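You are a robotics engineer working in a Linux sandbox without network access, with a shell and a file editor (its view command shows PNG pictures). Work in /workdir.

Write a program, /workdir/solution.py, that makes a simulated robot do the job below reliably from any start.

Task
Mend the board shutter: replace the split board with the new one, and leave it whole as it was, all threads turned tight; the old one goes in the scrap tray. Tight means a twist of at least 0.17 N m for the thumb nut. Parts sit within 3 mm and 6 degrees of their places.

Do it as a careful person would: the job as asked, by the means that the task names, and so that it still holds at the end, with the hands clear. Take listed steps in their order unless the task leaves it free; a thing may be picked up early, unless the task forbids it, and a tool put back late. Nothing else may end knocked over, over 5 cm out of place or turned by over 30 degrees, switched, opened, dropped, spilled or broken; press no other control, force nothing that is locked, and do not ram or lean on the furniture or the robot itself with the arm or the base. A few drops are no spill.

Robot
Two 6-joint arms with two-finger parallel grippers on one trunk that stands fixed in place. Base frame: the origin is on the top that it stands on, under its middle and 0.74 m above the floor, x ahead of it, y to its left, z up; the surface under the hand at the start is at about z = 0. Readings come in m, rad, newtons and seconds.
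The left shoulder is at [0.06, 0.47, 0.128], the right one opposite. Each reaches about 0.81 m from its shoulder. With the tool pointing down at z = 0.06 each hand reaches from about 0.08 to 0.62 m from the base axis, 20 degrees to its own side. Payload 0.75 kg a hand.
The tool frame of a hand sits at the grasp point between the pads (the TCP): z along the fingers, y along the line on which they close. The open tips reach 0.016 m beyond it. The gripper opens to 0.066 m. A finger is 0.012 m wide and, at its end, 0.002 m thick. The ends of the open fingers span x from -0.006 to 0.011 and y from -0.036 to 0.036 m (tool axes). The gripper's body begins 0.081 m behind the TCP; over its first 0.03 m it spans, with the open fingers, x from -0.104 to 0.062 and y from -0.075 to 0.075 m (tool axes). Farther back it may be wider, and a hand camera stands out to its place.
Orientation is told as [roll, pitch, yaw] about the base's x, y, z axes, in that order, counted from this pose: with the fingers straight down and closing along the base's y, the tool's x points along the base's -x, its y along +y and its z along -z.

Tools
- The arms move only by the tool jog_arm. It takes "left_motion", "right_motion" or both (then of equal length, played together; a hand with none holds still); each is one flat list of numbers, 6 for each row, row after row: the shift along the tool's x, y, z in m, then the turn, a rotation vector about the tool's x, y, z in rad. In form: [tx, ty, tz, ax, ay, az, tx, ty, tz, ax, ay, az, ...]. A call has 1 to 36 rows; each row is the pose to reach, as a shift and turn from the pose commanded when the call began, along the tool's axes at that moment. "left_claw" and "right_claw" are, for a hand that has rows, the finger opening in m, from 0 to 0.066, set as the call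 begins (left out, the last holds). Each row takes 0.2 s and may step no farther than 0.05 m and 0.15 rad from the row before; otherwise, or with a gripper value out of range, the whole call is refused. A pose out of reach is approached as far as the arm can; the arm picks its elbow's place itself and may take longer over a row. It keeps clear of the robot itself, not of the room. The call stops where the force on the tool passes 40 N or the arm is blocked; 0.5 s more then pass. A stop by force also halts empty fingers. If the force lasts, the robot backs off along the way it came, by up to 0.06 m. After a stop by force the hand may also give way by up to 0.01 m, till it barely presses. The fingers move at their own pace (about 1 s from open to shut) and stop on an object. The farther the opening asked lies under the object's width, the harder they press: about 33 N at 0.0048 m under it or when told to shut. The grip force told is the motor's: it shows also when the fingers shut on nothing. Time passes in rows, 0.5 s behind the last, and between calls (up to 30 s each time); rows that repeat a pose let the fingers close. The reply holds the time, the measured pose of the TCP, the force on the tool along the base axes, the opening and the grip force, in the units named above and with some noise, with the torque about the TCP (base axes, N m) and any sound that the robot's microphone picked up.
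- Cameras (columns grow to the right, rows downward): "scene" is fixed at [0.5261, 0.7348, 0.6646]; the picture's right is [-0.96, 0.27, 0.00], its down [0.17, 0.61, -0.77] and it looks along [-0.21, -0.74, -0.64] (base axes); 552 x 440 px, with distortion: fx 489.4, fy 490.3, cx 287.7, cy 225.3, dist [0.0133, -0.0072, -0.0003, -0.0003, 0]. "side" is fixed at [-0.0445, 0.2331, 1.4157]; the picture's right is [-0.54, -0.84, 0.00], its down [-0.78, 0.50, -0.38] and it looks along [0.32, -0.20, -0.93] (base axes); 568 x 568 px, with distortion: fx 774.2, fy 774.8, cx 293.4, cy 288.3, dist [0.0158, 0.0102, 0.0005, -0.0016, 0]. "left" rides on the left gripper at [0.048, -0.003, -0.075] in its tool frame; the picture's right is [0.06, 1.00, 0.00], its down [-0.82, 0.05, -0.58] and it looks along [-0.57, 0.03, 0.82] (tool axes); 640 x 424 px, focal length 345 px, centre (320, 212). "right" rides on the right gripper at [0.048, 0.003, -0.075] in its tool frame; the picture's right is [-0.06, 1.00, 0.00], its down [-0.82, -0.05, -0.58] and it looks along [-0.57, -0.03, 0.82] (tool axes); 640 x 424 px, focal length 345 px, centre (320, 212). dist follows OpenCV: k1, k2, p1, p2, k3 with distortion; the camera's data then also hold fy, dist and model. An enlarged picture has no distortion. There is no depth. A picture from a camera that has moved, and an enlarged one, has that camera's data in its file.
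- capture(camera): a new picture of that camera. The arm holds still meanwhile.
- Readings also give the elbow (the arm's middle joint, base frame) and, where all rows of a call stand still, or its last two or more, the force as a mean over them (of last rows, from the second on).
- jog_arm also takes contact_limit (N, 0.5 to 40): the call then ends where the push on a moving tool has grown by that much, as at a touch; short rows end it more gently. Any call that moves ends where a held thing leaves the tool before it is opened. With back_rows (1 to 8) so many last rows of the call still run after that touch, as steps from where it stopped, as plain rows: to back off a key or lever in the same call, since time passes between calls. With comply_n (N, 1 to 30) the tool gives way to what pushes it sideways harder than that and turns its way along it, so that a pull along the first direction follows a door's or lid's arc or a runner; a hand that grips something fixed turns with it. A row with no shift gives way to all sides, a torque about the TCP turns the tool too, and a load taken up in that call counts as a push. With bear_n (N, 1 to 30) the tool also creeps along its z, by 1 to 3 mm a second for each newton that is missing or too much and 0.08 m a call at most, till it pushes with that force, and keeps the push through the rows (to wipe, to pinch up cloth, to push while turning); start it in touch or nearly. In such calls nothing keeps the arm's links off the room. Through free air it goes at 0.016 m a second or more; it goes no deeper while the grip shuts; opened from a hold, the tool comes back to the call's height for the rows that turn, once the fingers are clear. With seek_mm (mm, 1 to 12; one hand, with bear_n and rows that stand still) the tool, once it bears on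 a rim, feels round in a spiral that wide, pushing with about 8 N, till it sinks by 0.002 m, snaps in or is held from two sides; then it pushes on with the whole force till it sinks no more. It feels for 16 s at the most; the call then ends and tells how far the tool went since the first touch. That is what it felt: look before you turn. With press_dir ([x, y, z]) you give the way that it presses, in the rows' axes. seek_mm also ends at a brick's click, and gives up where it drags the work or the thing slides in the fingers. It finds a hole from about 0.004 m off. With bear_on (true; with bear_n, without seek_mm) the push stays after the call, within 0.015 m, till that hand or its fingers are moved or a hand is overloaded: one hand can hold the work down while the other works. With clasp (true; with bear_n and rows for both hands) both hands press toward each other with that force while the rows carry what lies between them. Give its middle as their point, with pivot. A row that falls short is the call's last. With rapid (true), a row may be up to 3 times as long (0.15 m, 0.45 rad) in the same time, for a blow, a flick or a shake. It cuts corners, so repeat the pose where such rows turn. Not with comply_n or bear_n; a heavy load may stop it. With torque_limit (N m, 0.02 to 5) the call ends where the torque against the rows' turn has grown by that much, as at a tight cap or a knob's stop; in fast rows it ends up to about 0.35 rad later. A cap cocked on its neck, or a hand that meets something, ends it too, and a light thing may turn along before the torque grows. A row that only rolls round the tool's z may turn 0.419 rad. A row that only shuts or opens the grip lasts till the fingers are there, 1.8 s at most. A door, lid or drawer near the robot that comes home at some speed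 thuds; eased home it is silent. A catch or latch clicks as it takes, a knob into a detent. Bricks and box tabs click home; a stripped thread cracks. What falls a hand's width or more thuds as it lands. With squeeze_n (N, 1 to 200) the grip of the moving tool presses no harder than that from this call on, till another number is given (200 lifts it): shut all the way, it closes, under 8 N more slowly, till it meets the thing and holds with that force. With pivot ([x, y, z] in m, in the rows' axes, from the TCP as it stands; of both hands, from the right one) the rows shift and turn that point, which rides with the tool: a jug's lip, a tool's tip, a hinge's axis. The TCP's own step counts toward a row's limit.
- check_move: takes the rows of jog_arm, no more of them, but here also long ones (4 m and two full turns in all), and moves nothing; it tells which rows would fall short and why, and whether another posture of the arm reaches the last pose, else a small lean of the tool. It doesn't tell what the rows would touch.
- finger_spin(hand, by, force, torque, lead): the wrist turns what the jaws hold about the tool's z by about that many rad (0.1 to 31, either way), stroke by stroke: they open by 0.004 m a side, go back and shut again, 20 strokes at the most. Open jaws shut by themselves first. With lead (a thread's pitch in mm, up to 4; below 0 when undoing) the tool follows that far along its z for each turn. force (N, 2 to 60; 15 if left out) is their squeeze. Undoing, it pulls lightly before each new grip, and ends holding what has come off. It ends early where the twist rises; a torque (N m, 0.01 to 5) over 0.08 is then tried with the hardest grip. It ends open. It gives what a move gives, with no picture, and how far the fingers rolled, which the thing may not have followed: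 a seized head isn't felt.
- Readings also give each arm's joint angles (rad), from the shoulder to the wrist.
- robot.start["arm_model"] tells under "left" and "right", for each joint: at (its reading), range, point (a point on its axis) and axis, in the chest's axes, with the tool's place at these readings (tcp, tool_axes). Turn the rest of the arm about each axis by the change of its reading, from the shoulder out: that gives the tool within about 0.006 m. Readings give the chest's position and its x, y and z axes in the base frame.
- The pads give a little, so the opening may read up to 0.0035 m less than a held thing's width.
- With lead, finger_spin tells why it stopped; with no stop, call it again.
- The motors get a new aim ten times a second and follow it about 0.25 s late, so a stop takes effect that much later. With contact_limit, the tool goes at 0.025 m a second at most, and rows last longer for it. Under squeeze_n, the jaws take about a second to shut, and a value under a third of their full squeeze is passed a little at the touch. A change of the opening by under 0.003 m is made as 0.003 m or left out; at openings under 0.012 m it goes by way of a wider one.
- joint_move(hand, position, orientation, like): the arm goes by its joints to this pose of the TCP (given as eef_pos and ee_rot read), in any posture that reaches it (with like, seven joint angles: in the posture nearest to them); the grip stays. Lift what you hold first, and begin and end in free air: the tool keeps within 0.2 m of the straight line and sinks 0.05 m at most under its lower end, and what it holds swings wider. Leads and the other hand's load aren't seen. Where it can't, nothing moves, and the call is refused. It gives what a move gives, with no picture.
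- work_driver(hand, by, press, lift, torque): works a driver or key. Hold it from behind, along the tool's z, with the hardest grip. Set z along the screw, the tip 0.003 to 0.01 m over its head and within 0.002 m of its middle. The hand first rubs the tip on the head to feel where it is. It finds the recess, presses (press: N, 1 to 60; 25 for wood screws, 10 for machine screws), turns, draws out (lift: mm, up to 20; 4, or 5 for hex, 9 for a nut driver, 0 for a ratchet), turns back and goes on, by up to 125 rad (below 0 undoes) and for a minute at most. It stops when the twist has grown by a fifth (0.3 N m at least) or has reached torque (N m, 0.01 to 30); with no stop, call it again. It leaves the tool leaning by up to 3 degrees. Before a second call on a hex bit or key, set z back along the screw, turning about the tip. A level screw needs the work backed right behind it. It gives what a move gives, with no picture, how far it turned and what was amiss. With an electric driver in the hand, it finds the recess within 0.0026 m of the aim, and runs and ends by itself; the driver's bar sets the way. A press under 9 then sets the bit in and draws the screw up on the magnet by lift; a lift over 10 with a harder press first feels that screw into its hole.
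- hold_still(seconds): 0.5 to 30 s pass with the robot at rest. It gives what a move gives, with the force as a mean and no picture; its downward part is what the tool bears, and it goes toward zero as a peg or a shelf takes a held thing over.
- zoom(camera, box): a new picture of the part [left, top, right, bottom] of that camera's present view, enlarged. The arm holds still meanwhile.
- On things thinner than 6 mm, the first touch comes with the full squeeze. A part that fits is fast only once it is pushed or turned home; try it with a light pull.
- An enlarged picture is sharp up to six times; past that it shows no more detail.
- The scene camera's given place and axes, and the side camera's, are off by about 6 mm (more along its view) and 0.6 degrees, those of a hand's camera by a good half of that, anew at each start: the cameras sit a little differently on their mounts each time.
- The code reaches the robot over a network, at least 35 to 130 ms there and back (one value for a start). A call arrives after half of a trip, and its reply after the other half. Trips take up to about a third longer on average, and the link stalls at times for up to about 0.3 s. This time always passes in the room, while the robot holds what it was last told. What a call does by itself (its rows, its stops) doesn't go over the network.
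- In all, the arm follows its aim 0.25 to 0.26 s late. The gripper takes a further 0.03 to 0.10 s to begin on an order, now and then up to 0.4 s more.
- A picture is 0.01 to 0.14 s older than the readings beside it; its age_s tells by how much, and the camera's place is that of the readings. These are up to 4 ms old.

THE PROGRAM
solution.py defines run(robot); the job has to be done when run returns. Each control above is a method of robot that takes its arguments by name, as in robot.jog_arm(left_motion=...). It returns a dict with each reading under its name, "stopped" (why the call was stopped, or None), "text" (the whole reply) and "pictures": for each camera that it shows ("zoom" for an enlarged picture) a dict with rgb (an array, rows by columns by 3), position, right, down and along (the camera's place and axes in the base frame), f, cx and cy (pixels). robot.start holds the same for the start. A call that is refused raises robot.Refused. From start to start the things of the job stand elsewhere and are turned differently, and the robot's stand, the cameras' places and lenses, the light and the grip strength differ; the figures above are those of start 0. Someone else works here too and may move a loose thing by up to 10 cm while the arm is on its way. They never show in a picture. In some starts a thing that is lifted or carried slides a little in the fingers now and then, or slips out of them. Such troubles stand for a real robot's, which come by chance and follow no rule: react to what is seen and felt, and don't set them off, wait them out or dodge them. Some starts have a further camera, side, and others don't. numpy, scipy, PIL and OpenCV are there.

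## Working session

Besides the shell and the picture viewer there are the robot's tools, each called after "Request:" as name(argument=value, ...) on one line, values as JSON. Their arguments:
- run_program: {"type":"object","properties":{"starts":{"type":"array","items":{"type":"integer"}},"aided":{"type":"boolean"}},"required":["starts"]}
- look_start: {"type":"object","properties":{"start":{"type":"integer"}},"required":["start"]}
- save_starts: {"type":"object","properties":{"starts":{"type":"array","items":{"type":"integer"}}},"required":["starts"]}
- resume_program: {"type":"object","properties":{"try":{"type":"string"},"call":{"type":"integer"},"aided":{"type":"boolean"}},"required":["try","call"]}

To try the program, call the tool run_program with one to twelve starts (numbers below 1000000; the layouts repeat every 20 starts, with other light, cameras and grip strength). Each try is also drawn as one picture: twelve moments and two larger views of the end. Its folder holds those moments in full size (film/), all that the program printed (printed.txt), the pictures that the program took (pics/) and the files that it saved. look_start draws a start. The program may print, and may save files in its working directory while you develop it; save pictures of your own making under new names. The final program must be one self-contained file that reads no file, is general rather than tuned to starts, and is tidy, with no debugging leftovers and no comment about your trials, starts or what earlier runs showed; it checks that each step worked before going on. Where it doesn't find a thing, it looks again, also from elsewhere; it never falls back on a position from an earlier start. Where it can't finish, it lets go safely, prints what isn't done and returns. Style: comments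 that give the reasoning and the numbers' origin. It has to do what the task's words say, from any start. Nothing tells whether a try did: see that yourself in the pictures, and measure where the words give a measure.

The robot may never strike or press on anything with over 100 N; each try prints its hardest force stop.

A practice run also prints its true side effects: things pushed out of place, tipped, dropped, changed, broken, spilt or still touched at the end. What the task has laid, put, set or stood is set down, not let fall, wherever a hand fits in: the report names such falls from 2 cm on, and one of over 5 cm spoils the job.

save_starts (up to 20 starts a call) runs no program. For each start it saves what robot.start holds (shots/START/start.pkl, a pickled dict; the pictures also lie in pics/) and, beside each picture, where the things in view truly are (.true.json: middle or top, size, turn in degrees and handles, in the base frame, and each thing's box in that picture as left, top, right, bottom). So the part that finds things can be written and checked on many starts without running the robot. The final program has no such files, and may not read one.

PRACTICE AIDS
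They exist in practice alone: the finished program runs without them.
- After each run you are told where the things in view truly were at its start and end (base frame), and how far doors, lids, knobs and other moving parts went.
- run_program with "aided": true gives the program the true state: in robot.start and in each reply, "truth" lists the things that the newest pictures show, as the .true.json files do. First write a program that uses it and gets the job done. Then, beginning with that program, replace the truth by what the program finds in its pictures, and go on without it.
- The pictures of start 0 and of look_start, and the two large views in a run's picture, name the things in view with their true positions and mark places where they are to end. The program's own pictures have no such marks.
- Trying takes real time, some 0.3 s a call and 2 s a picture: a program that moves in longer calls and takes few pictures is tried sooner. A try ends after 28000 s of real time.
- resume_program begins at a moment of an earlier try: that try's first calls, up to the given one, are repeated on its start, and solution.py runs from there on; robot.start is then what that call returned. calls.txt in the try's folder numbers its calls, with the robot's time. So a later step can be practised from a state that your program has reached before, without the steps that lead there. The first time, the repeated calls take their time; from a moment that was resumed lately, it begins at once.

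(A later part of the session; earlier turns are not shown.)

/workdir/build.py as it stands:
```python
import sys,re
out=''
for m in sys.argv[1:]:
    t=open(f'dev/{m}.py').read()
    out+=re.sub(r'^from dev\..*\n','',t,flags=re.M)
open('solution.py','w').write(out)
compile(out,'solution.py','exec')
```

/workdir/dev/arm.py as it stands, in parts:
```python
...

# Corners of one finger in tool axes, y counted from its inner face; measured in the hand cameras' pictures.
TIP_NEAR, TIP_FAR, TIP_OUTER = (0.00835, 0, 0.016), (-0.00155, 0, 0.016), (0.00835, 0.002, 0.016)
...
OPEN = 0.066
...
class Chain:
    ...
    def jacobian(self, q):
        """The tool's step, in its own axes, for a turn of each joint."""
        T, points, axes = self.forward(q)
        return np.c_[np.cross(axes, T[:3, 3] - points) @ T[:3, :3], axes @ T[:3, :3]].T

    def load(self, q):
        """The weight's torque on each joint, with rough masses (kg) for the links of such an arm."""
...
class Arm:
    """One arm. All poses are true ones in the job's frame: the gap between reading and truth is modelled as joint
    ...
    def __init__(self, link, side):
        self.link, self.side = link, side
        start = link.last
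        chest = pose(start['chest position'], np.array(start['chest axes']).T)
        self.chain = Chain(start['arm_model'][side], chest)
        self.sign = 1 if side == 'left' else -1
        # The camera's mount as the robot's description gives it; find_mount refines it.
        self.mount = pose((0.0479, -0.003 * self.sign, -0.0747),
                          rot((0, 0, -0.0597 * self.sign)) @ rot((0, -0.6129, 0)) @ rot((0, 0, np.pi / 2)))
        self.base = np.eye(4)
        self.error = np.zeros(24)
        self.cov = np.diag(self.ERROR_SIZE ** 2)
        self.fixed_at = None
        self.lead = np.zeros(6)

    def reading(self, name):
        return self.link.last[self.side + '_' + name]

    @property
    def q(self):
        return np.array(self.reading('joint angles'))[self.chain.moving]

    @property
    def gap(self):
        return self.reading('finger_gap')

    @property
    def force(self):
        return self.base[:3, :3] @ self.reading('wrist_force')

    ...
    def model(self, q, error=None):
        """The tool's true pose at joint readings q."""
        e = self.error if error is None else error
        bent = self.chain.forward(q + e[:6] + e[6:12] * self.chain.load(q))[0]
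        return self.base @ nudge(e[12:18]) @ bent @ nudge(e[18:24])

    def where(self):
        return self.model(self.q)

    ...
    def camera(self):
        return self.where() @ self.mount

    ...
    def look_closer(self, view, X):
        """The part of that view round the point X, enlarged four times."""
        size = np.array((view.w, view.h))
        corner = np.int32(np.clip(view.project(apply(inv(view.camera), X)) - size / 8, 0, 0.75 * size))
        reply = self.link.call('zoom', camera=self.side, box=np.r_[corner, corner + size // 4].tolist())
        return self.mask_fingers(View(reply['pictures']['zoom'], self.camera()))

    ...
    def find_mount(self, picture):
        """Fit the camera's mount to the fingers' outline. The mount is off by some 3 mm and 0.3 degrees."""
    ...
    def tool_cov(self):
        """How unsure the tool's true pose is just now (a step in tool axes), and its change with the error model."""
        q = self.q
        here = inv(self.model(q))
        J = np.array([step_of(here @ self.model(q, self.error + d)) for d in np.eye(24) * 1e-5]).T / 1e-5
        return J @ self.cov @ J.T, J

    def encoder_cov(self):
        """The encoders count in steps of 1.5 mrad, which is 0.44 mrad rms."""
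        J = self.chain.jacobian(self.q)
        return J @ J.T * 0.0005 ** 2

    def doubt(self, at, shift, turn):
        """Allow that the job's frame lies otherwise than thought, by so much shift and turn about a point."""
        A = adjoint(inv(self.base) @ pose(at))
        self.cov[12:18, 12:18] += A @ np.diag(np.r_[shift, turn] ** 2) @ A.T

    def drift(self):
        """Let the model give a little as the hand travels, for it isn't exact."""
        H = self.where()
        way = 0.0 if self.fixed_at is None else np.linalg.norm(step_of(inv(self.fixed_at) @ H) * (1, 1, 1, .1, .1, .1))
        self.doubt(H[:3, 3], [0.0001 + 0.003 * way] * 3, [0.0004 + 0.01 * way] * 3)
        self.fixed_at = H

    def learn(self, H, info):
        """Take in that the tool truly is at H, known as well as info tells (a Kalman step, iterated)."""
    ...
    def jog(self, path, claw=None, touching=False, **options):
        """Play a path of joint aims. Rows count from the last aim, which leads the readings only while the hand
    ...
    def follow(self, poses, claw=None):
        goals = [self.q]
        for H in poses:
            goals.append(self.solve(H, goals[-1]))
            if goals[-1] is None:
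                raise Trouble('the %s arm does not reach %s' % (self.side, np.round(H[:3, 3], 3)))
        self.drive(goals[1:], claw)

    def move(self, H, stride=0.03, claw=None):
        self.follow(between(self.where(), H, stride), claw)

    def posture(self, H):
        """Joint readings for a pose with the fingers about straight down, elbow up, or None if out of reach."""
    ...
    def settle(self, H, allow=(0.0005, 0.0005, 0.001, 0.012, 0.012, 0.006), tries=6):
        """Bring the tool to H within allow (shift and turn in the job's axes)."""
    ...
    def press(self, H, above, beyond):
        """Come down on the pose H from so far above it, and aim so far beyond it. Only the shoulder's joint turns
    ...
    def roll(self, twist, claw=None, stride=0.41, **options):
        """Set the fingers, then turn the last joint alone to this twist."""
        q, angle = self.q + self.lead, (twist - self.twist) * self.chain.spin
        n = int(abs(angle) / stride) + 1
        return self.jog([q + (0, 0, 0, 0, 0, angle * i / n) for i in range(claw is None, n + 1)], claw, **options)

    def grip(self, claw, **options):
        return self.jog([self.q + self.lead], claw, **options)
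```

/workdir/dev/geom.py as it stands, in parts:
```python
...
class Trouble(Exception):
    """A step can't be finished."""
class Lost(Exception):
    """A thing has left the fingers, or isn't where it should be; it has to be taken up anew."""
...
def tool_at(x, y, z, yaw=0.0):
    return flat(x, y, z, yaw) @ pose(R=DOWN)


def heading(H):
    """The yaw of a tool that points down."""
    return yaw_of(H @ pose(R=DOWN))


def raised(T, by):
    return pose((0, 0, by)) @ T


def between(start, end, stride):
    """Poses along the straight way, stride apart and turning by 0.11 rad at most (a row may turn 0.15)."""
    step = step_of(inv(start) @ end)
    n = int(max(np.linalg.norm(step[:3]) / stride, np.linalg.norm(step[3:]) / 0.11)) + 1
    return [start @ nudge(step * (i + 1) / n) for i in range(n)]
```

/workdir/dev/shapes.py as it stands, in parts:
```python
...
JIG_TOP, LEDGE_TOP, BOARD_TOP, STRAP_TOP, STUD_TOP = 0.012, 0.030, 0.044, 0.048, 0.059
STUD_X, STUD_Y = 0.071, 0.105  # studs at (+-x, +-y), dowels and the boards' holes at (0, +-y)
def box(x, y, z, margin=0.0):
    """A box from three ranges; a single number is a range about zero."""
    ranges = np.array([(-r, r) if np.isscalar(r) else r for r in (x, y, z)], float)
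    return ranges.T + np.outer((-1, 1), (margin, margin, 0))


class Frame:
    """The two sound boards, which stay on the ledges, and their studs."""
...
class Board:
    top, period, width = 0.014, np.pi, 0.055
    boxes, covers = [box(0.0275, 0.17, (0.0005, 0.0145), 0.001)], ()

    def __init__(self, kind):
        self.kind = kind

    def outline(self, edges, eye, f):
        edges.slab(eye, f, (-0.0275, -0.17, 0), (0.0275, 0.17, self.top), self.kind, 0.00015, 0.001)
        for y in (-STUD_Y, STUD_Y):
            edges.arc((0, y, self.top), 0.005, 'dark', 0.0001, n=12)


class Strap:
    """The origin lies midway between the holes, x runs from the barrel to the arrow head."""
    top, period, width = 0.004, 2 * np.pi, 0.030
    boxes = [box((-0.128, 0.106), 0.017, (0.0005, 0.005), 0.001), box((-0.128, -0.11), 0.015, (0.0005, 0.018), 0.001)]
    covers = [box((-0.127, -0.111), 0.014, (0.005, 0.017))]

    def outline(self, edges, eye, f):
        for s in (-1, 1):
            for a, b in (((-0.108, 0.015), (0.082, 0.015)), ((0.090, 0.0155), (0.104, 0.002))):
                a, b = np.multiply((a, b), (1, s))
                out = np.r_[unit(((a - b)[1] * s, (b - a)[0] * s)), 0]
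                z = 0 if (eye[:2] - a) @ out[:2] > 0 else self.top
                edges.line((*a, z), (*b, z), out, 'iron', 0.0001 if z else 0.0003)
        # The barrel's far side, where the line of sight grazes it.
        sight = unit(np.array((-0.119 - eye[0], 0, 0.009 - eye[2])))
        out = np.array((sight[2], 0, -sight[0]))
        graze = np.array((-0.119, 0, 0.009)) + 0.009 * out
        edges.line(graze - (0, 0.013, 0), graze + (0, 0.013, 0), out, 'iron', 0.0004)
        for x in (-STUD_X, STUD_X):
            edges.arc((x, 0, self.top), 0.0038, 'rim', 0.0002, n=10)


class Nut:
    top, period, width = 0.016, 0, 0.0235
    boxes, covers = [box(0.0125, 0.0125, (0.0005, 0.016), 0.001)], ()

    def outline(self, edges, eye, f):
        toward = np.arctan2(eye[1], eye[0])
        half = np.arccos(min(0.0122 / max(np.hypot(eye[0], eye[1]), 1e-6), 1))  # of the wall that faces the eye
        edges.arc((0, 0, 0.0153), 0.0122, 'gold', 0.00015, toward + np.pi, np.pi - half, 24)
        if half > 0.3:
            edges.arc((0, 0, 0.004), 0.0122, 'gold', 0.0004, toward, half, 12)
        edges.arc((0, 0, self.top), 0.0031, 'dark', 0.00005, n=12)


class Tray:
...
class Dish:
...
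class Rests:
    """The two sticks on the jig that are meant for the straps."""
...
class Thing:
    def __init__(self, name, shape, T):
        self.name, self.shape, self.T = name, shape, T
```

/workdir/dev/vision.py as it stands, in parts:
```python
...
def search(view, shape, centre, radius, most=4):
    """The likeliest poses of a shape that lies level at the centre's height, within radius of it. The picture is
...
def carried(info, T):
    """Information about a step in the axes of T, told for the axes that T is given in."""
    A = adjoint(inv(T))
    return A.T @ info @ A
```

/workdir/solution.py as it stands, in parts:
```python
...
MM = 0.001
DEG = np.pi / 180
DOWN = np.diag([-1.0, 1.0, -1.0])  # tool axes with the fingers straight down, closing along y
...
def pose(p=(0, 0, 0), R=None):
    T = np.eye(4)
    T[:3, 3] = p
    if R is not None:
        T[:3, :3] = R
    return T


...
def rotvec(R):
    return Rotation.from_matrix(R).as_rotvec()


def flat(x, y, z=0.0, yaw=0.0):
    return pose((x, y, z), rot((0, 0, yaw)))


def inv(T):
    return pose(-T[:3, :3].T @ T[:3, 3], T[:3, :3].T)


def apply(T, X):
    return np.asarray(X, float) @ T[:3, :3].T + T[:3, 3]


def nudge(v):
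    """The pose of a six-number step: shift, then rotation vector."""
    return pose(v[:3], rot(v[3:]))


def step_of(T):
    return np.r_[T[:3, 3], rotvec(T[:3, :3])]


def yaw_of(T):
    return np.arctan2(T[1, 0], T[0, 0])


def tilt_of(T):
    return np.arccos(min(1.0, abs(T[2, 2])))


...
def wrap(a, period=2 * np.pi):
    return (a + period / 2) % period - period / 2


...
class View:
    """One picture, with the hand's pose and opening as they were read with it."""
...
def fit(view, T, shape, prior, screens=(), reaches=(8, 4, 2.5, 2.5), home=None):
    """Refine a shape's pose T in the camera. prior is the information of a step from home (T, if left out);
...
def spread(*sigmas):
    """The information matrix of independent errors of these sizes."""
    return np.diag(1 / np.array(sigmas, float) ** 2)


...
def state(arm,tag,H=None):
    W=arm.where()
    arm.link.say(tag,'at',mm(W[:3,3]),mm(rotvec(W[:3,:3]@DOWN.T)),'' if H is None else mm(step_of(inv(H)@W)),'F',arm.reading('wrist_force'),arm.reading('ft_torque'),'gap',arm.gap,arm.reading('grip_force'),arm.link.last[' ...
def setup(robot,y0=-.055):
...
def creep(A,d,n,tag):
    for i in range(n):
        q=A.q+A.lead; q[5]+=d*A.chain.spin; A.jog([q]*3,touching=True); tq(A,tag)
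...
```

```bash
cd /workdir; python3 - <<'E'
t=open('dev/shapes.py').read()
t=t.replace('''    boxes, covers = [box(0.0275, 0.17, (0.0005, 0.0145), 0.001)], ()
''','''    boxes, covers = [box(0.0275, 0.17, (0.0005, 0.0145), 0.001)], ()
    # Taken a little off the middle, so that the camera still sees the hole ahead. The tips end 3 mm over the
    # underside, and with this opening they have 4 mm to spare on either side in the 16 mm gaps between the boards.
    grips, opening = [tool_at(0, s * 0.025, 0.019, s * np.pi / 2) for s in (1, -1)], 0.064
''')
t=t.replace('''    covers = [box((-0.127, -0.111), 0.014, (0.005, 0.017))]
''','''    covers = [box((-0.127, -0.111), 0.014, (0.005, 0.017))]
    # Taken about where it balances; there the tips can reach 4 mm under it, into the gap between two boards.
    grips, opening = [tool_at(-0.0325, 0, 0.012)], 0.042
''')
t=t.replace('''    boxes, covers = [box(0.0125, 0.0125, (0.0005, 0.016), 0.001)], ()
''','''    boxes, covers = [box(0.0125, 0.0125, (0.0005, 0.016), 0.001)], ()
    grips, opening = [tool_at(0.003, 0, 0.0195)], 0.036
''')
t=t.replace("tool_at(0.003, 0, 0.0195)","tool_at(0, 0, 0.0195)")
t=t.replace('''    def __init__(self, name, shape, T):
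        self.name, self.shape, self.T = name, shape, T
''','''    """A part or fixture: its shape, its pose as last known (None while it isn't) and its place in the shutter."""

    def __init__(self, name, shape, T=None):
        self.name, self.shape, self.T, self.place = name, shape, T, T

    def corners(self, lo, hi):
        return apply(self.T, np.stack(np.meshgrid(*zip(lo, hi)), -1).reshape(8, 3))
''')
open('dev/shapes.py','w').write(t)
t=open('dev/arm.py').read()
t=t.replace("""        self.lead = np.zeros(6)

    def reading""","""        self.lead = np.zeros(6)
        self.held, self.hold = None, None  # the thing in the fingers, and its pose in tool axes

    def reading""")
open('dev/arm.py','w').write(t)
E
grep -n "held" dev/arm.py
cat > dev/link_dev.py <<'E'
from dev.geom import *
import pickle, time, os
np.set_printoptions(suppress=True,linewidth=220)
def mm(v,d=1): return np.round(np.asarray(v)*1e3,d)
class Link:
    def __init__(s,robot):
        s.robot=robot; s.last=dict(robot.start); s.n=0; s.log=[]; s.out=open('out.txt','w'); s.shots=0
    def call(s,name,**k):
        r=getattr(s.robot,name)(**k); s.n+=1
        s.last.update(r)
        pics={c:{a:b for a,b in p.items() if a!='rgb'} for c,p in r.get('pictures',{}).items()}
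        s.log.append((name,k,{a:b for a,b in dict(s.last,pictures=pics).items() if a not in('arm_model','text')}))
        extra=[l for l in r['text'].split('\n') if 'ound' in l or 'heard' in l]
        if r['stopped'] or extra: s.say('   !',name,r['stopped'],*extra)
        return r
    def say(s,*a): print(s.n,'t%.0f'%s.last['time'],*a,file=s.out,flush=True)
    def show(s,view,fits,tag):
        im=(np.clip((view.img/255)**0.7,0,1)*255).astype(np.uint8)[:,:,::-1].copy()
        for F in fits:
            if not hasattr(F,'debug'): continue
            for u,ok in zip(F.debug[0],F.debug[2]):
                cv2.circle(im,tuple(int(x) for x in u*16),18,(255,255,0) if ok else (0,0,255),-1,cv2.LINE_AA,4)
        os.makedirs('ov',exist_ok=True); s.shots+=1
        cv2.imwrite('ov_%03d_%s.jpg'%(s.n,tag.replace(' ','_')),im,[cv2.IMWRITE_JPEG_QUALITY,85])
    def note(s,**k):
        if s.log: s.log[-1][2].update(k)
    def save(s): pickle.dump(s.log,open('log.pkl','wb'))
E
cat > dev/eyes.py <<'E'
from dev.arm import *
from dev.link_dev import *


# ---------------------------------------------------------------- knowing where things are

class Bench:
    """What is known of the things on the bench, and the ways of looking that keep it true."""

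    def __init__(self, robot):
        self.link = Link(robot)
        self.arms = [Arm(self.link, side) for side in ('left', 'right')]
        self.frame = Thing('shutter', Frame())
        self.old = Thing('split board', Board('worn'))
        self.new = Thing('new board', Board('paint'))
        self.tray = Thing('scrap tray', Tray())
        self.dish = Thing('nut dish', Dish())
        self.rests = Thing('strap rests', Rests())
        self.straps, self.nuts = [], []

    def others(self, thing):
        known = [self.frame, self.old, self.new, self.tray, self.dish, self.rests] + self.straps + self.nuts
        return [other for other in known if other is not thing and other.T is not None]

    def height_under(self, thing, T):
        """The top of the highest thing under a thing at T or within 15 mm of it; the jig's stops reach 24 mm."""
        lo, hi = thing.shape.boxes[0][:, :2] + [[-0.01], [0.01]]
        grid = np.meshgrid(*(np.linspace(a, b, int((b - a) / 0.01) + 2) for a, b in zip(lo, hi)), [0])
        points = apply(T, np.stack(grid, -1).reshape(-1, 3))
        top = 0.024
        for other in self.others(thing):
            local = apply(inv(other.T), points)[:, :2]
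            for lo, hi in other.shape.boxes:
                if ((local > lo[:2] - 0.005) & (local < hi[:2] + 0.005)).all(1).any():
                    top = max(top, other.corners(lo, hi)[:, 2].max())
        return top

    # ---- the hand's own pose

    def fix(self, arm, view):
        """Learn the hand's true pose from where the shutter shows in its picture."""
        arm.drift()
        H, screens = arm.where(), self.others(self.frame)
        known = arm.tool_cov()[0] + arm.encoder_cov()
        for cov in (known, known + np.diag([0.005 ** 2] * 3 + [0.02 ** 2] * 3)):
            prior = carried(np.linalg.inv(cov), H)
            unsure = np.sqrt(np.diag(cov))
            pixels = view.f * (unsure[:3].max() / 0.15 + unsure[3:].max())
            # Where the pose is too unsure for the nearest edges to be the right ones, try many likely poses.
            guesses = np.random.default_rng(0).multivariate_normal(np.zeros(6), cov, 40 if pixels > 8 else 0)
            best = None
            for guess in [np.zeros(6), *guesses]:
                T = H @ nudge(guess) @ inv(H)
                found = fit(view, self.frame.shape, T, prior, screens, min(max(3 * pixels, 8), 25), np.eye(4))
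                best = found if best is None or found.merit > best.merit else best
                if best.share > 0.85:
                    break
            self.link.say('  fix', arm.side, '%.2f' % best.share, best.count, 'px %.1f' % pixels, 'surprise', mm(apply(inv(best.T), H[:3, 3]) - H[:3, 3]), mm(-rotvec(best.T[:3, :3])), 'at', mm(H[:3, 3]))  # dev
            view.fits = getattr(view, 'fits', []) + [best]  # dev
            if best.share > 0.6 and best.count > 30:
                true = inv(best.T) @ H
                arm.learn(true, carried(best.info, inv(true)))
                view.camera = arm.camera()
                return True
            if best.count < 60 * best.share or not best.count:  # hardly any of the shutter is in view
                break
        return False

    def shaken(self):
        """The shutter has a millimetre of play in the jig, and may have used it."""
        for arm in self.arms:
            arm.doubt((0, 0, 0), (0.0007, 0.0007, 0.0001), (0.0005, 0.0005, 0.004))

    # ---- the thing in the fingers

    def check_grip(self, arm):
        """Raise Lost unless the fingers stand as far apart as the thing is wide."""
        if abs(arm.gap - arm.held.shape.width) > 0.004:
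            thing, arm.held = arm.held, None
            raise Lost('the %s is not in the fingers' % thing.name)

    def measure_hold(self, arm, view):
        """Find how the held thing sits. The pads fix it across and in yaw; it can slide and swivel between them."""
        thing, H = arm.held, arm.where()
        home = H @ arm.hold
        pads = H @ pose((0, 0, 0.011))
        for slack, tries in ((1, 1), (3, 30)):
            sigma = np.array((0.002 * slack, 0.0005, 0.0015 * slack, 0.02, 0.04 * slack, 0.01))
            prior = carried(spread(*sigma), inv(home) @ pads)
            guesses = np.random.default_rng(0).normal(size=(tries, 6)) * sigma * (tries > 1)
            reach = 15 if view.f < 500 else 25
            best = max((fit(view, thing.shape, pads @ nudge(g) @ inv(pads) @ home, prior, (), reach, home)
                        for g in guesses), key=lambda f: f.merit)
            self.link.say('  hold', thing.name, '%.2f' % best.share, best.count, 'change', mm(step_of(inv(pads) @ best.T @ inv(home) @ pads)), 'hold', mm(step_of(pose(R=DOWN) @ inv(H) @ best.T)), 'gap', arm.gap)  # dev
            view.fits = getattr(view, 'fits', []) + [best]  # dev
            if best.share > 0.7 and best.count > 15:
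                arm.hold = inv(H) @ best.T
                return True
        return False

    def look(self, arm):
        """Take a picture with this hand, and learn from it where the hand is and how it holds what it has."""
        view = arm.look()
        if arm.held:
            self.check_grip(arm)
            self.measure_hold(arm, view)
            arm.held.T = arm.where() @ arm.hold
        view.fixed = self.fix(arm, view)
        if arm.held:
            arm.held.T = arm.where() @ arm.hold
        self.link.note(cam=view.camera, tool=arm.where()); self.link.show(view, view.fits, 'look')  # dev
        return view

    # ---- things that lie about

    def believable(self, thing, found):
        """Whether enough of the outline was found, and not on something else of the same make."""
        if found.share < 0.65 or found.count < (20 if thing in self.nuts else 45):
            return False
        twins = [other.T[:3, 3] for other in self.others(thing) if type(other.shape) is type(thing.shape)]
        if isinstance(thing.shape, Board):
            twins += [(x, 0, LEDGE_TOP) for x in (-STUD_X, STUD_X)]
        return all(np.abs(apply(inv(found.T), twin) / (0.015, 0.015 if thing in self.nuts else 0.1, 0.012)).max() > 1
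                   for twin in twins)

    def take(self, thing, found):
        """Note the pose found; of a symmetric thing, the one that is turned least."""
        yaw, period = yaw_of(found.T), thing.shape.period
        thing.T = found.T @ flat(0, 0, 0, (wrap(yaw, period) if period else 0) - yaw)

    def confirm(self, view, thing):
        """Measure a thing that should show about where it was last known."""
        prior = spread(0.006, 0.006, 0.003, 0.02, 0.02, 0.05)
        found = fit(view, thing.shape, thing.T, prior, self.others(thing), 15)
        self.link.say('  confirm', thing.name, '%.2f' % found.share, found.count, 'change', mm(step_of(inv(thing.T) @ found.T)), 'at', mm(step_of(found.T)))  # dev
        self.link.show(view, [found], 'confirm ' + thing.name)  # dev
        if self.believable(thing, found):
            self.take(thing, found)
            return True
        return False

    def scan(self, views, thing, centre, radius, levels):
        """Search these pictures for a thing that lies within radius of the centre, at about one of these heights."""
        finds = []
        for view in views:
            for level in levels:
                for T in search(view, thing.shape, np.r_[centre[:2], level], radius):
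                    near = view.camera[2, 3] < 0.45  # a camera far off can't tell the height by the size
                    prior = spread(0.02, 0.02, 0.012 if near else 0.002, *[0.04 if near else 0.01] * 2, 0.1)
                    finds.append(fit(view, thing.shape, T, prior, self.others(thing), 15 if near else 4))
                    finds[-1].view = view  # dev
        self.link.say('  scan', thing.name, [('%.2f' % f.share, f.count, *mm(f.T[:3, 3], 0).tolist()) for f in sorted(finds, key=lambda f: -f.merit)[:3]])  # dev
        finds = [found for found in finds if self.believable(thing, found)]
        if finds:
            best = max(finds, key=lambda f: f.merit)
            self.take(thing, best)
            self.link.show(best.view, [best], 'scan ' + thing.name)  # dev
        return bool(finds)

    def room_views(self):
        """New pictures from the cameras that stand in the room."""
        views = []
        for name in {'scene', 'side'} & set(self.link.robot.start['pictures']):
            picture = self.link.call('capture', camera=name)['pictures'][name]
            axes = Rotation.from_matrix(np.array([picture[k] for k in ('right', 'down', 'along')]).T).as_matrix()
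            views.append(View(picture, self.arms[0].base @ pose(picture['position'], axes)))
        return views
E
cat > dev/job.py <<'E'
from dev.eyes import *


# ---------------------------------------------------------------- handling

CLEARANCE = 0.013  # under a carried thing: a moving arm sags by up to 5 mm, and the tips may reach 4 mm lower
TRAVEL = 0.10  # the empty hand's height, 20 mm clear of the nuts
THREAD = 6.0 * 2 * np.pi  # a nut's turn from the thread's start to its seat: 6 mm at a pitch of 1 mm
NUT_FREE = STRAP_TOP + 0.006  # a nut's height there
STROKE = 7 * np.pi / 4  # the nut grips like an octagon, so after seven eighths of a turn the pads meet flats again


class Job(Bench):

    def rest_pose(self, arm):
        return tool_at(-0.05, 0.40 * arm.sign, 0.2)

    def go(self, arm, H, claw=None):
        """Take the empty hand to H over everything on the bench, with the other hand out of its way."""
        for other in self.arms:
            if other is not arm and other.where()[1, 3] * other.sign < 0.37:
                self.fly(other, self.rest_pose(other))
        self.fly(arm, H, claw)

    def fly(self, arm, H, claw=None):
        here = arm.where()
        if np.linalg.norm((H - here)[:2, 3]) < 0.008:
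            return arm.move(H, 0.02, claw)
        up, over = (raised(T, max(TRAVEL - T[2, 3], 0)) for T in (here, H))
        # By way of the mean heading, so that the wrist never turns the short way round through its stop.
        middle = tool_at(*(up + over)[:3, 3] / 2, (heading(up) + heading(over)) / 2)
        legs = ((here, up, 0.015), (up, middle, 0.035), (middle, over, 0.035), (over, H, 0.02))
        arm.follow([T for leg in legs for T in between(*leg)], claw)

    def choose(self, thing, goal):
        """The arm and grip that reach both the thing and its goal with the elbow bent most."""
        choices = []
        for arm in self.arms:
            for grip in thing.shape.grips:
                postures = [arm.posture(raised(T @ grip, up)) for T in (thing.T, goal) for up in (0, 0.04)]
                if all(q is not None for q in postures):
                    choices.append((min(q[2] for q in postures), arm, grip))
        if not choices:
            raise Trouble('the %s is out of reach' % thing.name)
        return max(choices, key=lambda choice: choice[0])[1:]

    def viewpoint(self, x, y):
        """An arm and a pose from which it overlooks that spot."""
        arm = self.arms[0 if y > 0.02 else 1]
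        for back in (0.07, 0.12, 0.17, 0.22):
            H = tool_at(x - back, y + (back - 0.07) * arm.sign * (abs(y) < 0.2), 0.2)
            if arm.posture(H) is not None:
                return arm, H
        return arm, self.rest_pose(arm)

    def find(self, thing, levels=(0.015, BOARD_TOP)):
        """Look for a thing round its last known place, and then over the whole bench."""
        spots = [(0.1, 0.28), (0.1, -0.28), (0.05, 0.1), (0.05, -0.1), (0.0, 0.38), (0.0, -0.38), (-0.1, 0.1), (-0.1, -0.1)]
        if thing.T is not None:
            spots = [thing.T[:2, 3]] + sorted(spots, key=lambda spot: np.linalg.norm(thing.T[:2, 3] - spot))
        for spot in spots:
            arm, H = self.viewpoint(*spot)
            self.go(arm, H, OPEN)
            if self.scan([self.look(arm)], thing, spot, 0.2, levels):
                return
        raise Trouble('the %s is nowhere to be seen' % thing.name)

    def approach(self, thing, goal):
        """Bring a hand round the thing, having seen from close above that it is still there."""
        for _ in range(5):
            arm, grip = self.choose(thing, goal)
            aim = thing.T @ grip
            self.go(arm, raised(aim, 0.04), thing.shape.opening)
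            view = self.look(arm)
            if not self.confirm(view, thing):
                if not self.scan([view], thing, thing.T[:3, 3], 0.04, [thing.T[2, 3]]):
                    self.find(thing)
            elif np.linalg.norm((thing.T @ grip - aim)[:3, 3]) < 0.01:
                aim = thing.T @ grip
                if tilt_of(thing.T) < 0.05:
                    aim = tool_at(*aim[:3, 3], heading(aim))
                arm.move(raised(aim, 0.015), 0.015)
                arm.settle(raised(aim, 0.015), (0.001, 0.001, 0.002, 0.015, 0.015, 0.015), 3)
                arm.move(aim, 0.005)
                arm.settle(aim, (0.0015, 0.0015, 0.001, 0.015, 0.015, 0.02), 2)
                self.link.say('at', thing.name, mm(step_of(inv(aim) @ arm.where())), arm.force.round(1))  # dev
                return arm, grip
        raise Trouble('the %s could not be seen well enough to take it' % thing.name)

    def lift(self, arm, thing, grip):
        """Lift what the fingers have shut on clear of its surroundings, and see how it sits."""
        # Shutting has centred it between the pads; along them it sits where it lay.
        x, _, z = apply(inv(arm.where()), apply(thing.T, grip[:3, 3]))
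        arm.held, arm.hold = thing, pose((x, 0, z)) @ inv(grip)
        self.check_grip(arm)
        rise = self.height_under(thing, thing.T) + CLEARANCE - thing.T[2, 3]
        arm.move(raised(arm.where(), max(rise, CLEARANCE)), 0.004)
        self.link.say('lifted', thing.name, 'by', mm(rise), mm(arm.where()[:3, 3]), arm.gap, arm.reading('grip_force'), arm.force.round(1))  # dev
        self.shaken()
        self.check_grip(arm)

    def pick(self, thing, goal):
        arm, grip = self.approach(thing, goal)
        arm.grip(0)
        self.lift(arm, thing, grip)
        self.look(arm)
        return arm

    def carry(self, arm, goal):
        """Carry the held thing level to above its goal, close over what lies under it, so that it can't fall far."""
        thing = arm.held
        start = arm.where() @ arm.hold
        way = [flat(*start[:3, 3], yaw_of(start))]
        way += between(way[0], goal, 0.02)
        floors = np.array([self.height_under(thing, T) for T in way])
        heights = np.array([floors[max(i - 2, 0):i + 3].max() for i in range(len(way))]) + CLEARANCE
        stops = [arm.where()] + [raised(T, z - T[2, 3]) @ inv(arm.hold) for T, z in zip(way, heights)]
        arm.follow([H for leg in zip(stops, stops[1:]) for H in between(*leg, 0.025)])
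        thing.T = arm.where() @ arm.hold
        self.link.say('carried', thing.name, mm(thing.T[:3, 3]), arm.gap, mm(heights, 0))  # dev
        self.check_grip(arm)

    def let_go(self, arm):
        """Ease off, open the fingers and rise."""
        thing, arm.held = arm.held, None
        thing.T = arm.where() @ arm.hold
        arm.jog([arm.q] * 2, thing.shape.opening)
        arm.move(raised(arm.where(), 0.04), 0.008)
        self.shaken()

    def bear_down(self, arm, aim, beyond=0.005):
        """Lower the held thing to the tool's pose aim, and on until something bears it."""
        arm.press(aim, 0.003, beyond)
        for _ in range(4):
            short = arm.where()[2, 3] - arm.model(arm.q + arm.lead)[2, 3]
            self.link.say('down', mm(step_of(inv(aim) @ arm.where())), 'short', mm(short), arm.force.round(1))  # dev
            if short > 0.006 or self.link.last['stopped']:
                break
            arm.sink(0.004)

    def set_down(self, arm, support, spot):
        """Set the held thing down at a spot that is told in the axes of its support."""
        self.carry(arm, support.T @ spot)
        view = self.look(arm)
        if support is not self.frame:
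            self.confirm(view, support)
        goal = support.T @ spot
        thing = arm.held
        self.bear_down(arm, flat(*goal[:3, 3], yaw_of(goal)) @ inv(arm.hold))
        self.let_go(arm)
        if not self.confirm(self.look(arm), thing):
            self.link.say('NOT CONFIRMED', thing.name)  # dev

    def put_aside(self, thing, support, spot, arm=None):
        for _ in range(5):
            try:
                return self.set_down(arm or self.pick(thing, support.T @ spot), support, spot)
            except Lost as why:
                self.link.say('LOST', why)  # dev
                self.recover(thing)
                arm = None
        raise Trouble('the %s keeps slipping away' % thing.name)

    def recover(self, thing):
        for arm in self.arms:
            if arm.where()[2, 3] < TRAVEL:
                arm.move(raised(arm.where(), TRAVEL - arm.where()[2, 3]), 0.01)
        self.find(thing)

    # ---- fitting a part over its pins

    def thread_on(self, arm, tips, depth):
        """Bring the held part down over its studs or dowels, whose tips stand at that height, at least so deep."""
        thing = arm.held
        self.carry(arm, thing.place)
        for attempt in range(6):
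            view = self.look(arm)
            if thing in self.nuts:
                close = arm.look_closer(view, apply(thing.T, (0, 0, 0.01)))
                self.measure_hold(arm, close)
                self.link.note(cam=close.camera, tool=arm.where()); self.link.show(close, close.fits, 'close')  # dev
            rim = raised(thing.place, tips - thing.place[2, 3])
            arm.press(rim @ inv(arm.hold), 0.003, depth + 0.004)
            thing.T = arm.where() @ arm.hold
            self.link.say('PRESSED', thing.name, attempt, mm(step_of(inv(rim) @ thing.T)), arm.force.round(1))  # dev
            self.check_grip(arm)
            self.shaken()
            if thing.T[2, 3] < tips - depth:
                return
            arm.move(raised(rim, 0.008) @ inv(arm.hold), 0.005)
        raise Trouble('the %s does not go over its pins' % thing.name)

    def in_place(self, thing):
        miss = step_of(inv(thing.place) @ thing.T)
        return np.linalg.norm(miss[:3]) < 0.003 and np.linalg.norm(miss[3:]) < 3 * DEG

    def fit_part(self, thing, tips):
        for _ in range(5):
            try:
                arm = self.pick(thing, thing.place)
                self.thread_on(arm, tips, 0.003)
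                goal = pose(np.r_[thing.T[:2, 3], thing.place[2, 3]], thing.place[:3, :3])
                arm.follow(between(arm.where(), raised(goal, -0.003) @ inv(arm.hold), 0.004))
                self.link.say('seated', thing.name, mm(step_of(inv(thing.place) @ arm.where() @ arm.hold)), arm.force.round(1))  # dev
                self.let_go(arm)
                if self.confirm(self.look(arm), thing) and self.in_place(thing):
                    return
                self.link.say('NOT IN PLACE', thing.name)  # dev
            except Lost as why:
                self.link.say('LOST', why)  # dev
                self.recover(thing)
        raise Trouble('the %s could not be fitted' % thing.name)

    # ---- the nuts

    def regrip(self, arm, nut, twist):
        """Open, turn the wrist to this twist, and centre the hand on the nut again."""
        arm.roll(twist, nut.shape.opening)
        x, y, z = apply(nut.T, nut.shape.grips[0][:3, 3])
        arm.settle(tool_at(x, y, z, heading(arm.where())), (0.0015, 0.0015, 0.0015, 0.02, 0.02, 0.05), 2)

    def advance(self, nut, turned):
        """Note that the nut has been turned on by so much: 1 mm a turn, between the thread's ends."""
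        z = np.clip(nut.T[2, 3] - turned / (2 * np.pi) * MM, STRAP_TOP, NUT_FREE)
        nut.T = flat(*nut.place[:2, 3], z)

    def undo(self, nut):
        """Turn a nut off its stud and lift it."""
        arm, grip = self.approach(nut, nut.T)
        home = arm.twist
        for _ in range(int(THREAD / STROKE) + 2):
            self.regrip(arm, nut, STROKE / 2)
            arm.roll(-STROKE / 2, 0)
            self.advance(nut, -STROKE)
            self.link.say('  stroke', mm(arm.where()[:3, 3] - nut.T[:3, 3]), arm.gap, arm.reading('ft_torque')[2], arm.force.round(1))  # dev
        nut.T = nut.T @ flat(0, 0, 0, heading(arm.where()))
        self.lift(arm, nut, grip)
        arm.roll(home)
        self.look(arm)
        return arm

    def screw_down(self, arm, nut):
        """Turn a nut that sits on the thread's start down to its seat, and tight."""
        home = arm.twist
        arm.roll(STROKE / 2, stride=0.3, touching=True)
        turned = arm.twist - home
        self.link.say('  started', mm((arm.where() @ arm.hold)[:3, 3] - nut.place[:3, 3]), arm.gap, arm.force.round(1))  # dev
        arm.held = None
        arm.jog([arm.q])
        nut.T = raised(nut.place, NUT_FREE - STRAP_TOP)
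        self.advance(nut, turned)
        seated = False
        while not seated:
            if turned > THREAD + 2 * STROKE:
                raise Trouble('the %s does not take the thread' % nut.name)
            self.regrip(arm, nut, arm.twist - STROKE)
            start = arm.twist
            fast = np.clip(THREAD - 1.2 - turned, 0.01, STROKE)
            seated = arm.roll(start + fast, 0, torque_limit=0.12)['stopped']
            while not seated and arm.twist < STROKE / 2 - 0.1:
                seated = arm.roll(min(arm.twist + 3, STROKE / 2), stride=0.1, torque_limit=0.08)['stopped']
            turned += arm.twist - start
            self.advance(nut, arm.twist - start)
            self.link.say('  stroke', 'turned %.2f' % turned, mm(arm.where()[:3, 3] - nut.T[:3, 3]), arm.gap, arm.reading('ft_torque')[2], arm.force.round(1))  # dev
        self.tighten(arm, nut)
        self.regrip(arm, nut, home)
        arm.move(raised(arm.where(), 0.04), 0.01)
        self.shaken()

    def tighten(self, arm, nut):
        if arm.twist > 2.0:
            self.regrip(arm, nut, arm.twist - np.pi)
            arm.grip(0)
        trace = []  # dev
        for _ in range(22):
            arm.creep(0.05)
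            torque = abs(arm.reading('ft_torque')[2])
            trace.append((arm.twist * 1e3, arm.lead[5] * arm.chain.spin * 1e3, torque * 1e3, arm.gap * 1e4, np.linalg.norm((arm.where() - nut.T)[:2, 3]) * 1e4))  # dev
            if torque > 0.31:
                break
        self.link.say('tight', nut.name, '\n', np.round(np.array(trace).T).astype(int))  # dev
        arm.jog([arm.q])

    def fit_nut(self, nut):
        for _ in range(5):
            try:
                arm = self.pick(nut, nut.place)
                self.thread_on(arm, STUD_TOP, 0.0028)
                self.screw_down(arm, nut)
                if self.confirm(self.look(arm), nut) and self.in_place(nut):
                    return
                raise Trouble('the %s is not on its seat' % nut.name)
            except Lost as why:
                self.link.say('LOST', why)  # dev
                self.recover(nut)
        raise Trouble('the %s could not be fitted' % nut.name)

    # ---- the whole job

    def survey(self):
        """Find the shutter roughly from the room, then exactly with each hand, and then the other things."""
        for arm in self.arms:
            if not arm.find_mount(self.link.robot.start['pictures'][arm.side]):
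                self.link.say('NO MOUNT')  # dev
            arm.move(tool_at(0.25, 0.40 * arm.sign, 0.22), 0.035)
        views = self.room_views()
        shutter = Thing('shutter', Frame())
        finds = [fit(view, shutter.shape, T, spread(0.02, 0.02, 0.002, 0.01, 0.01, 0.1), (), 4)
                 for view in views for T in search(view, shutter.shape, np.array((0.35, 0, 0)), 0.3)]
        best = max(finds, key=lambda f: f.merit)
        self.link.say('shutter', '%.2f' % best.share, best.count, mm(step_of(best.T)))  # dev
        base = inv(flat(*best.T[:2, 3], 0, wrap(yaw_of(best.T), np.pi)))
        for arm in self.arms:
            arm.base = base
            arm.doubt((0, 0, 0), (0.015, 0.015, 0.001), (0.001, 0.001, 0.02))
        self.frame.T = np.eye(4)
        self.old.T = self.new.place = flat(0, 0, LEDGE_TOP)
        for y, side in ((-STUD_Y, 'right'), (STUD_Y, 'left')):
            self.straps.append(Thing(side + ' strap', Strap(), flat(0, y, BOARD_TOP)))
            for x, end in ((-STUD_X, 'near'), (STUD_X, 'far')):
                self.nuts.append(Thing('%s %s nut' % (end, side), Nut(), flat(x, y, STRAP_TOP)))
        views = []
        for arm in self.arms:
            self.go(arm, tool_at(-0.1, 0.07 * arm.sign, 0.2))
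            if not self.look(arm).fixed:
                raise Trouble('the shutter is not to be seen')
            self.go(arm, tool_at(0.0, 0.28 * arm.sign, 0.22))
            views.append(self.look(arm))
        for thing, level in ((self.tray, JIG_TOP), (self.new, 0.024), (self.dish, JIG_TOP), (self.rests, JIG_TOP)):
            if not self.scan(views, thing, (0.05, 0), 0.4, [level]):
                self.find(thing, [level])
            self.link.say('found', thing.name, mm(step_of(thing.T)))  # dev

    def steps(self):
        yield 'find the shutter and its parts', self.survey, ()
        for nut in self.nuts:
            yield 'take off the ' + nut.name, self.take_off_nut, (nut,)
        yield 'take off the left strap', self.put_aside, (self.straps[1], self.rests, flat(0, 0, 0.008))
        yield 'take off the right strap', self.put_aside, (self.straps[0], self.dish, flat(0.0225, 0, 0.014))
        yield 'put the split board in the tray', self.put_aside, (self.old, self.tray, flat(0, 0, 0.004))
        yield 'fit the new board', self.fit_part, (self.new, 0.040)
        for strap in self.straps:
            yield 'fit the ' + strap.name, self.fit_part, (strap, STUD_TOP)
        for nut in self.nuts[::-1]:
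            yield 'fit the ' + nut.name, self.fit_nut, (nut,)

    def take_off_nut(self, nut):
        spot = flat(nut.place[0, 3], np.sign(nut.place[1, 3]) * 0.148, BOARD_TOP)
        try:
            arm = self.undo(nut)
        except Lost as why:
            self.link.say('LOST', why)  # dev
            self.recover(nut)
            arm = None
        self.put_aside(nut, self.frame, spot, arm)
E
cat > dev/run_dev.py <<'E'
from dev.job import *
import traceback
def plain(o):
    return o
def run(robot):
    job=None; done=0
    key='/workdir/ck/%.2f_%.4f.pkl'
    def name(r): return key%(r['time'],r['left_eef_pos'][0]+r['right_eef_pos'][1]+r['left_wrist_force'][0])
    if robot.start['time']>1:
        st=pickle.load(open(name(robot.start),'rb')); done=st['done']
        robot.start.update(arm_model=st['start']['arm_model']); robot.start['pictures']=dict(st['start']['pictures'])
        job=Job(robot); job.link.n=st['n']
        for a,s in zip(job.arms,st['arms']):
            a.chain.__dict__.update(s.pop('chain')); a.__dict__.update(s)
        for k in('frame','old','new','tray','dish','rests'): getattr(job,k).T,getattr(job,k).place=st[k]
        for n,T,P in st['straps']: job.straps.append(Thing(n,Strap(),P)); job.straps[-1].T=T
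        for n,T,P in st['nuts']: job.nuts.append(Thing(n,Nut(),P)); job.nuts[-1].T=T
    else: job=Job(robot)
    def keep(k):
        st=dict(done=k,n=job.link.n,start=dict(arm_model=robot.start['arm_model'],pictures={c:0 for c in robot.start['pictures']}),
            arms=[{k:v for k,v in a.__dict__.items() if k not in('link','chain','held')}|{'chain':dict(a.chain.__dict__)} for a in job.arms],
            straps=[(t.name,t.T,t.place) for t in job.straps],nuts=[(t.name,t.T,t.place) for t in job.nuts])
        for k in('frame','old','new','tray','dish','rests'): st[k]=(getattr(job,k).T,getattr(job,k).place)
        pickle.dump(st,open(name(job.link.last),'wb'))
    try:
        for k,(what,step,args) in enumerate(job.steps()):
            if k<done: continue
            if k: keep(k)
            job.link.say('=====',k,what,'cpu %.0f'%time.process_time())
            step(*args)
        for arm in job.arms: job.fly(arm,job.rest_pose(arm))
        print('done at',job.link.last['time'])
    except Exception as e:
        job.link.say(traceback.format_exc()); print('FAILED',what,repr(e))
    finally:
        job.link.save()
E
python3 - <<'E'
t=open('/workdir/dev/arm.py').read()
t=t.replace('''    @property
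    def twist(self):''','''    def sink(self, depth):
        """Aim that much lower, again by the shoulder's joint alone."""
        q = self.q + self.lead
        q[1] -= depth / (self.where()[:3, :3] @ self.chain.jacobian(self.q)[:3, 1])[2]
        self.jog([q] * 2, touching=True)

    @property
    def twist(self):''')
t=t.replace('''    def grip(self, claw''','''    def creep(self, angle):
        """Aim the last joint a little farther, and wait, so that the torque is read as a mean."""
        self.jog([self.q + self.lead + (0, 0, 0, 0, 0, angle * self.chain.spin)] * 3, touching=True)

    def grip(self, claw''')
open('/workdir/dev/arm.py','w').write(t)
E
echo 'python3 build.py geom link_dev vision shapes arm eyes job run_dev' > mk; chmod +x mk; ./mk; wc -l solution.py; python3 -m pyflakes solution.py 2>&1 | head
```

```text
93:        self.held, self.hold = None, None  # the thing in the fingers, and its pose in tool axes
1377 solution.py
python3.13: No module named pyflakes
```

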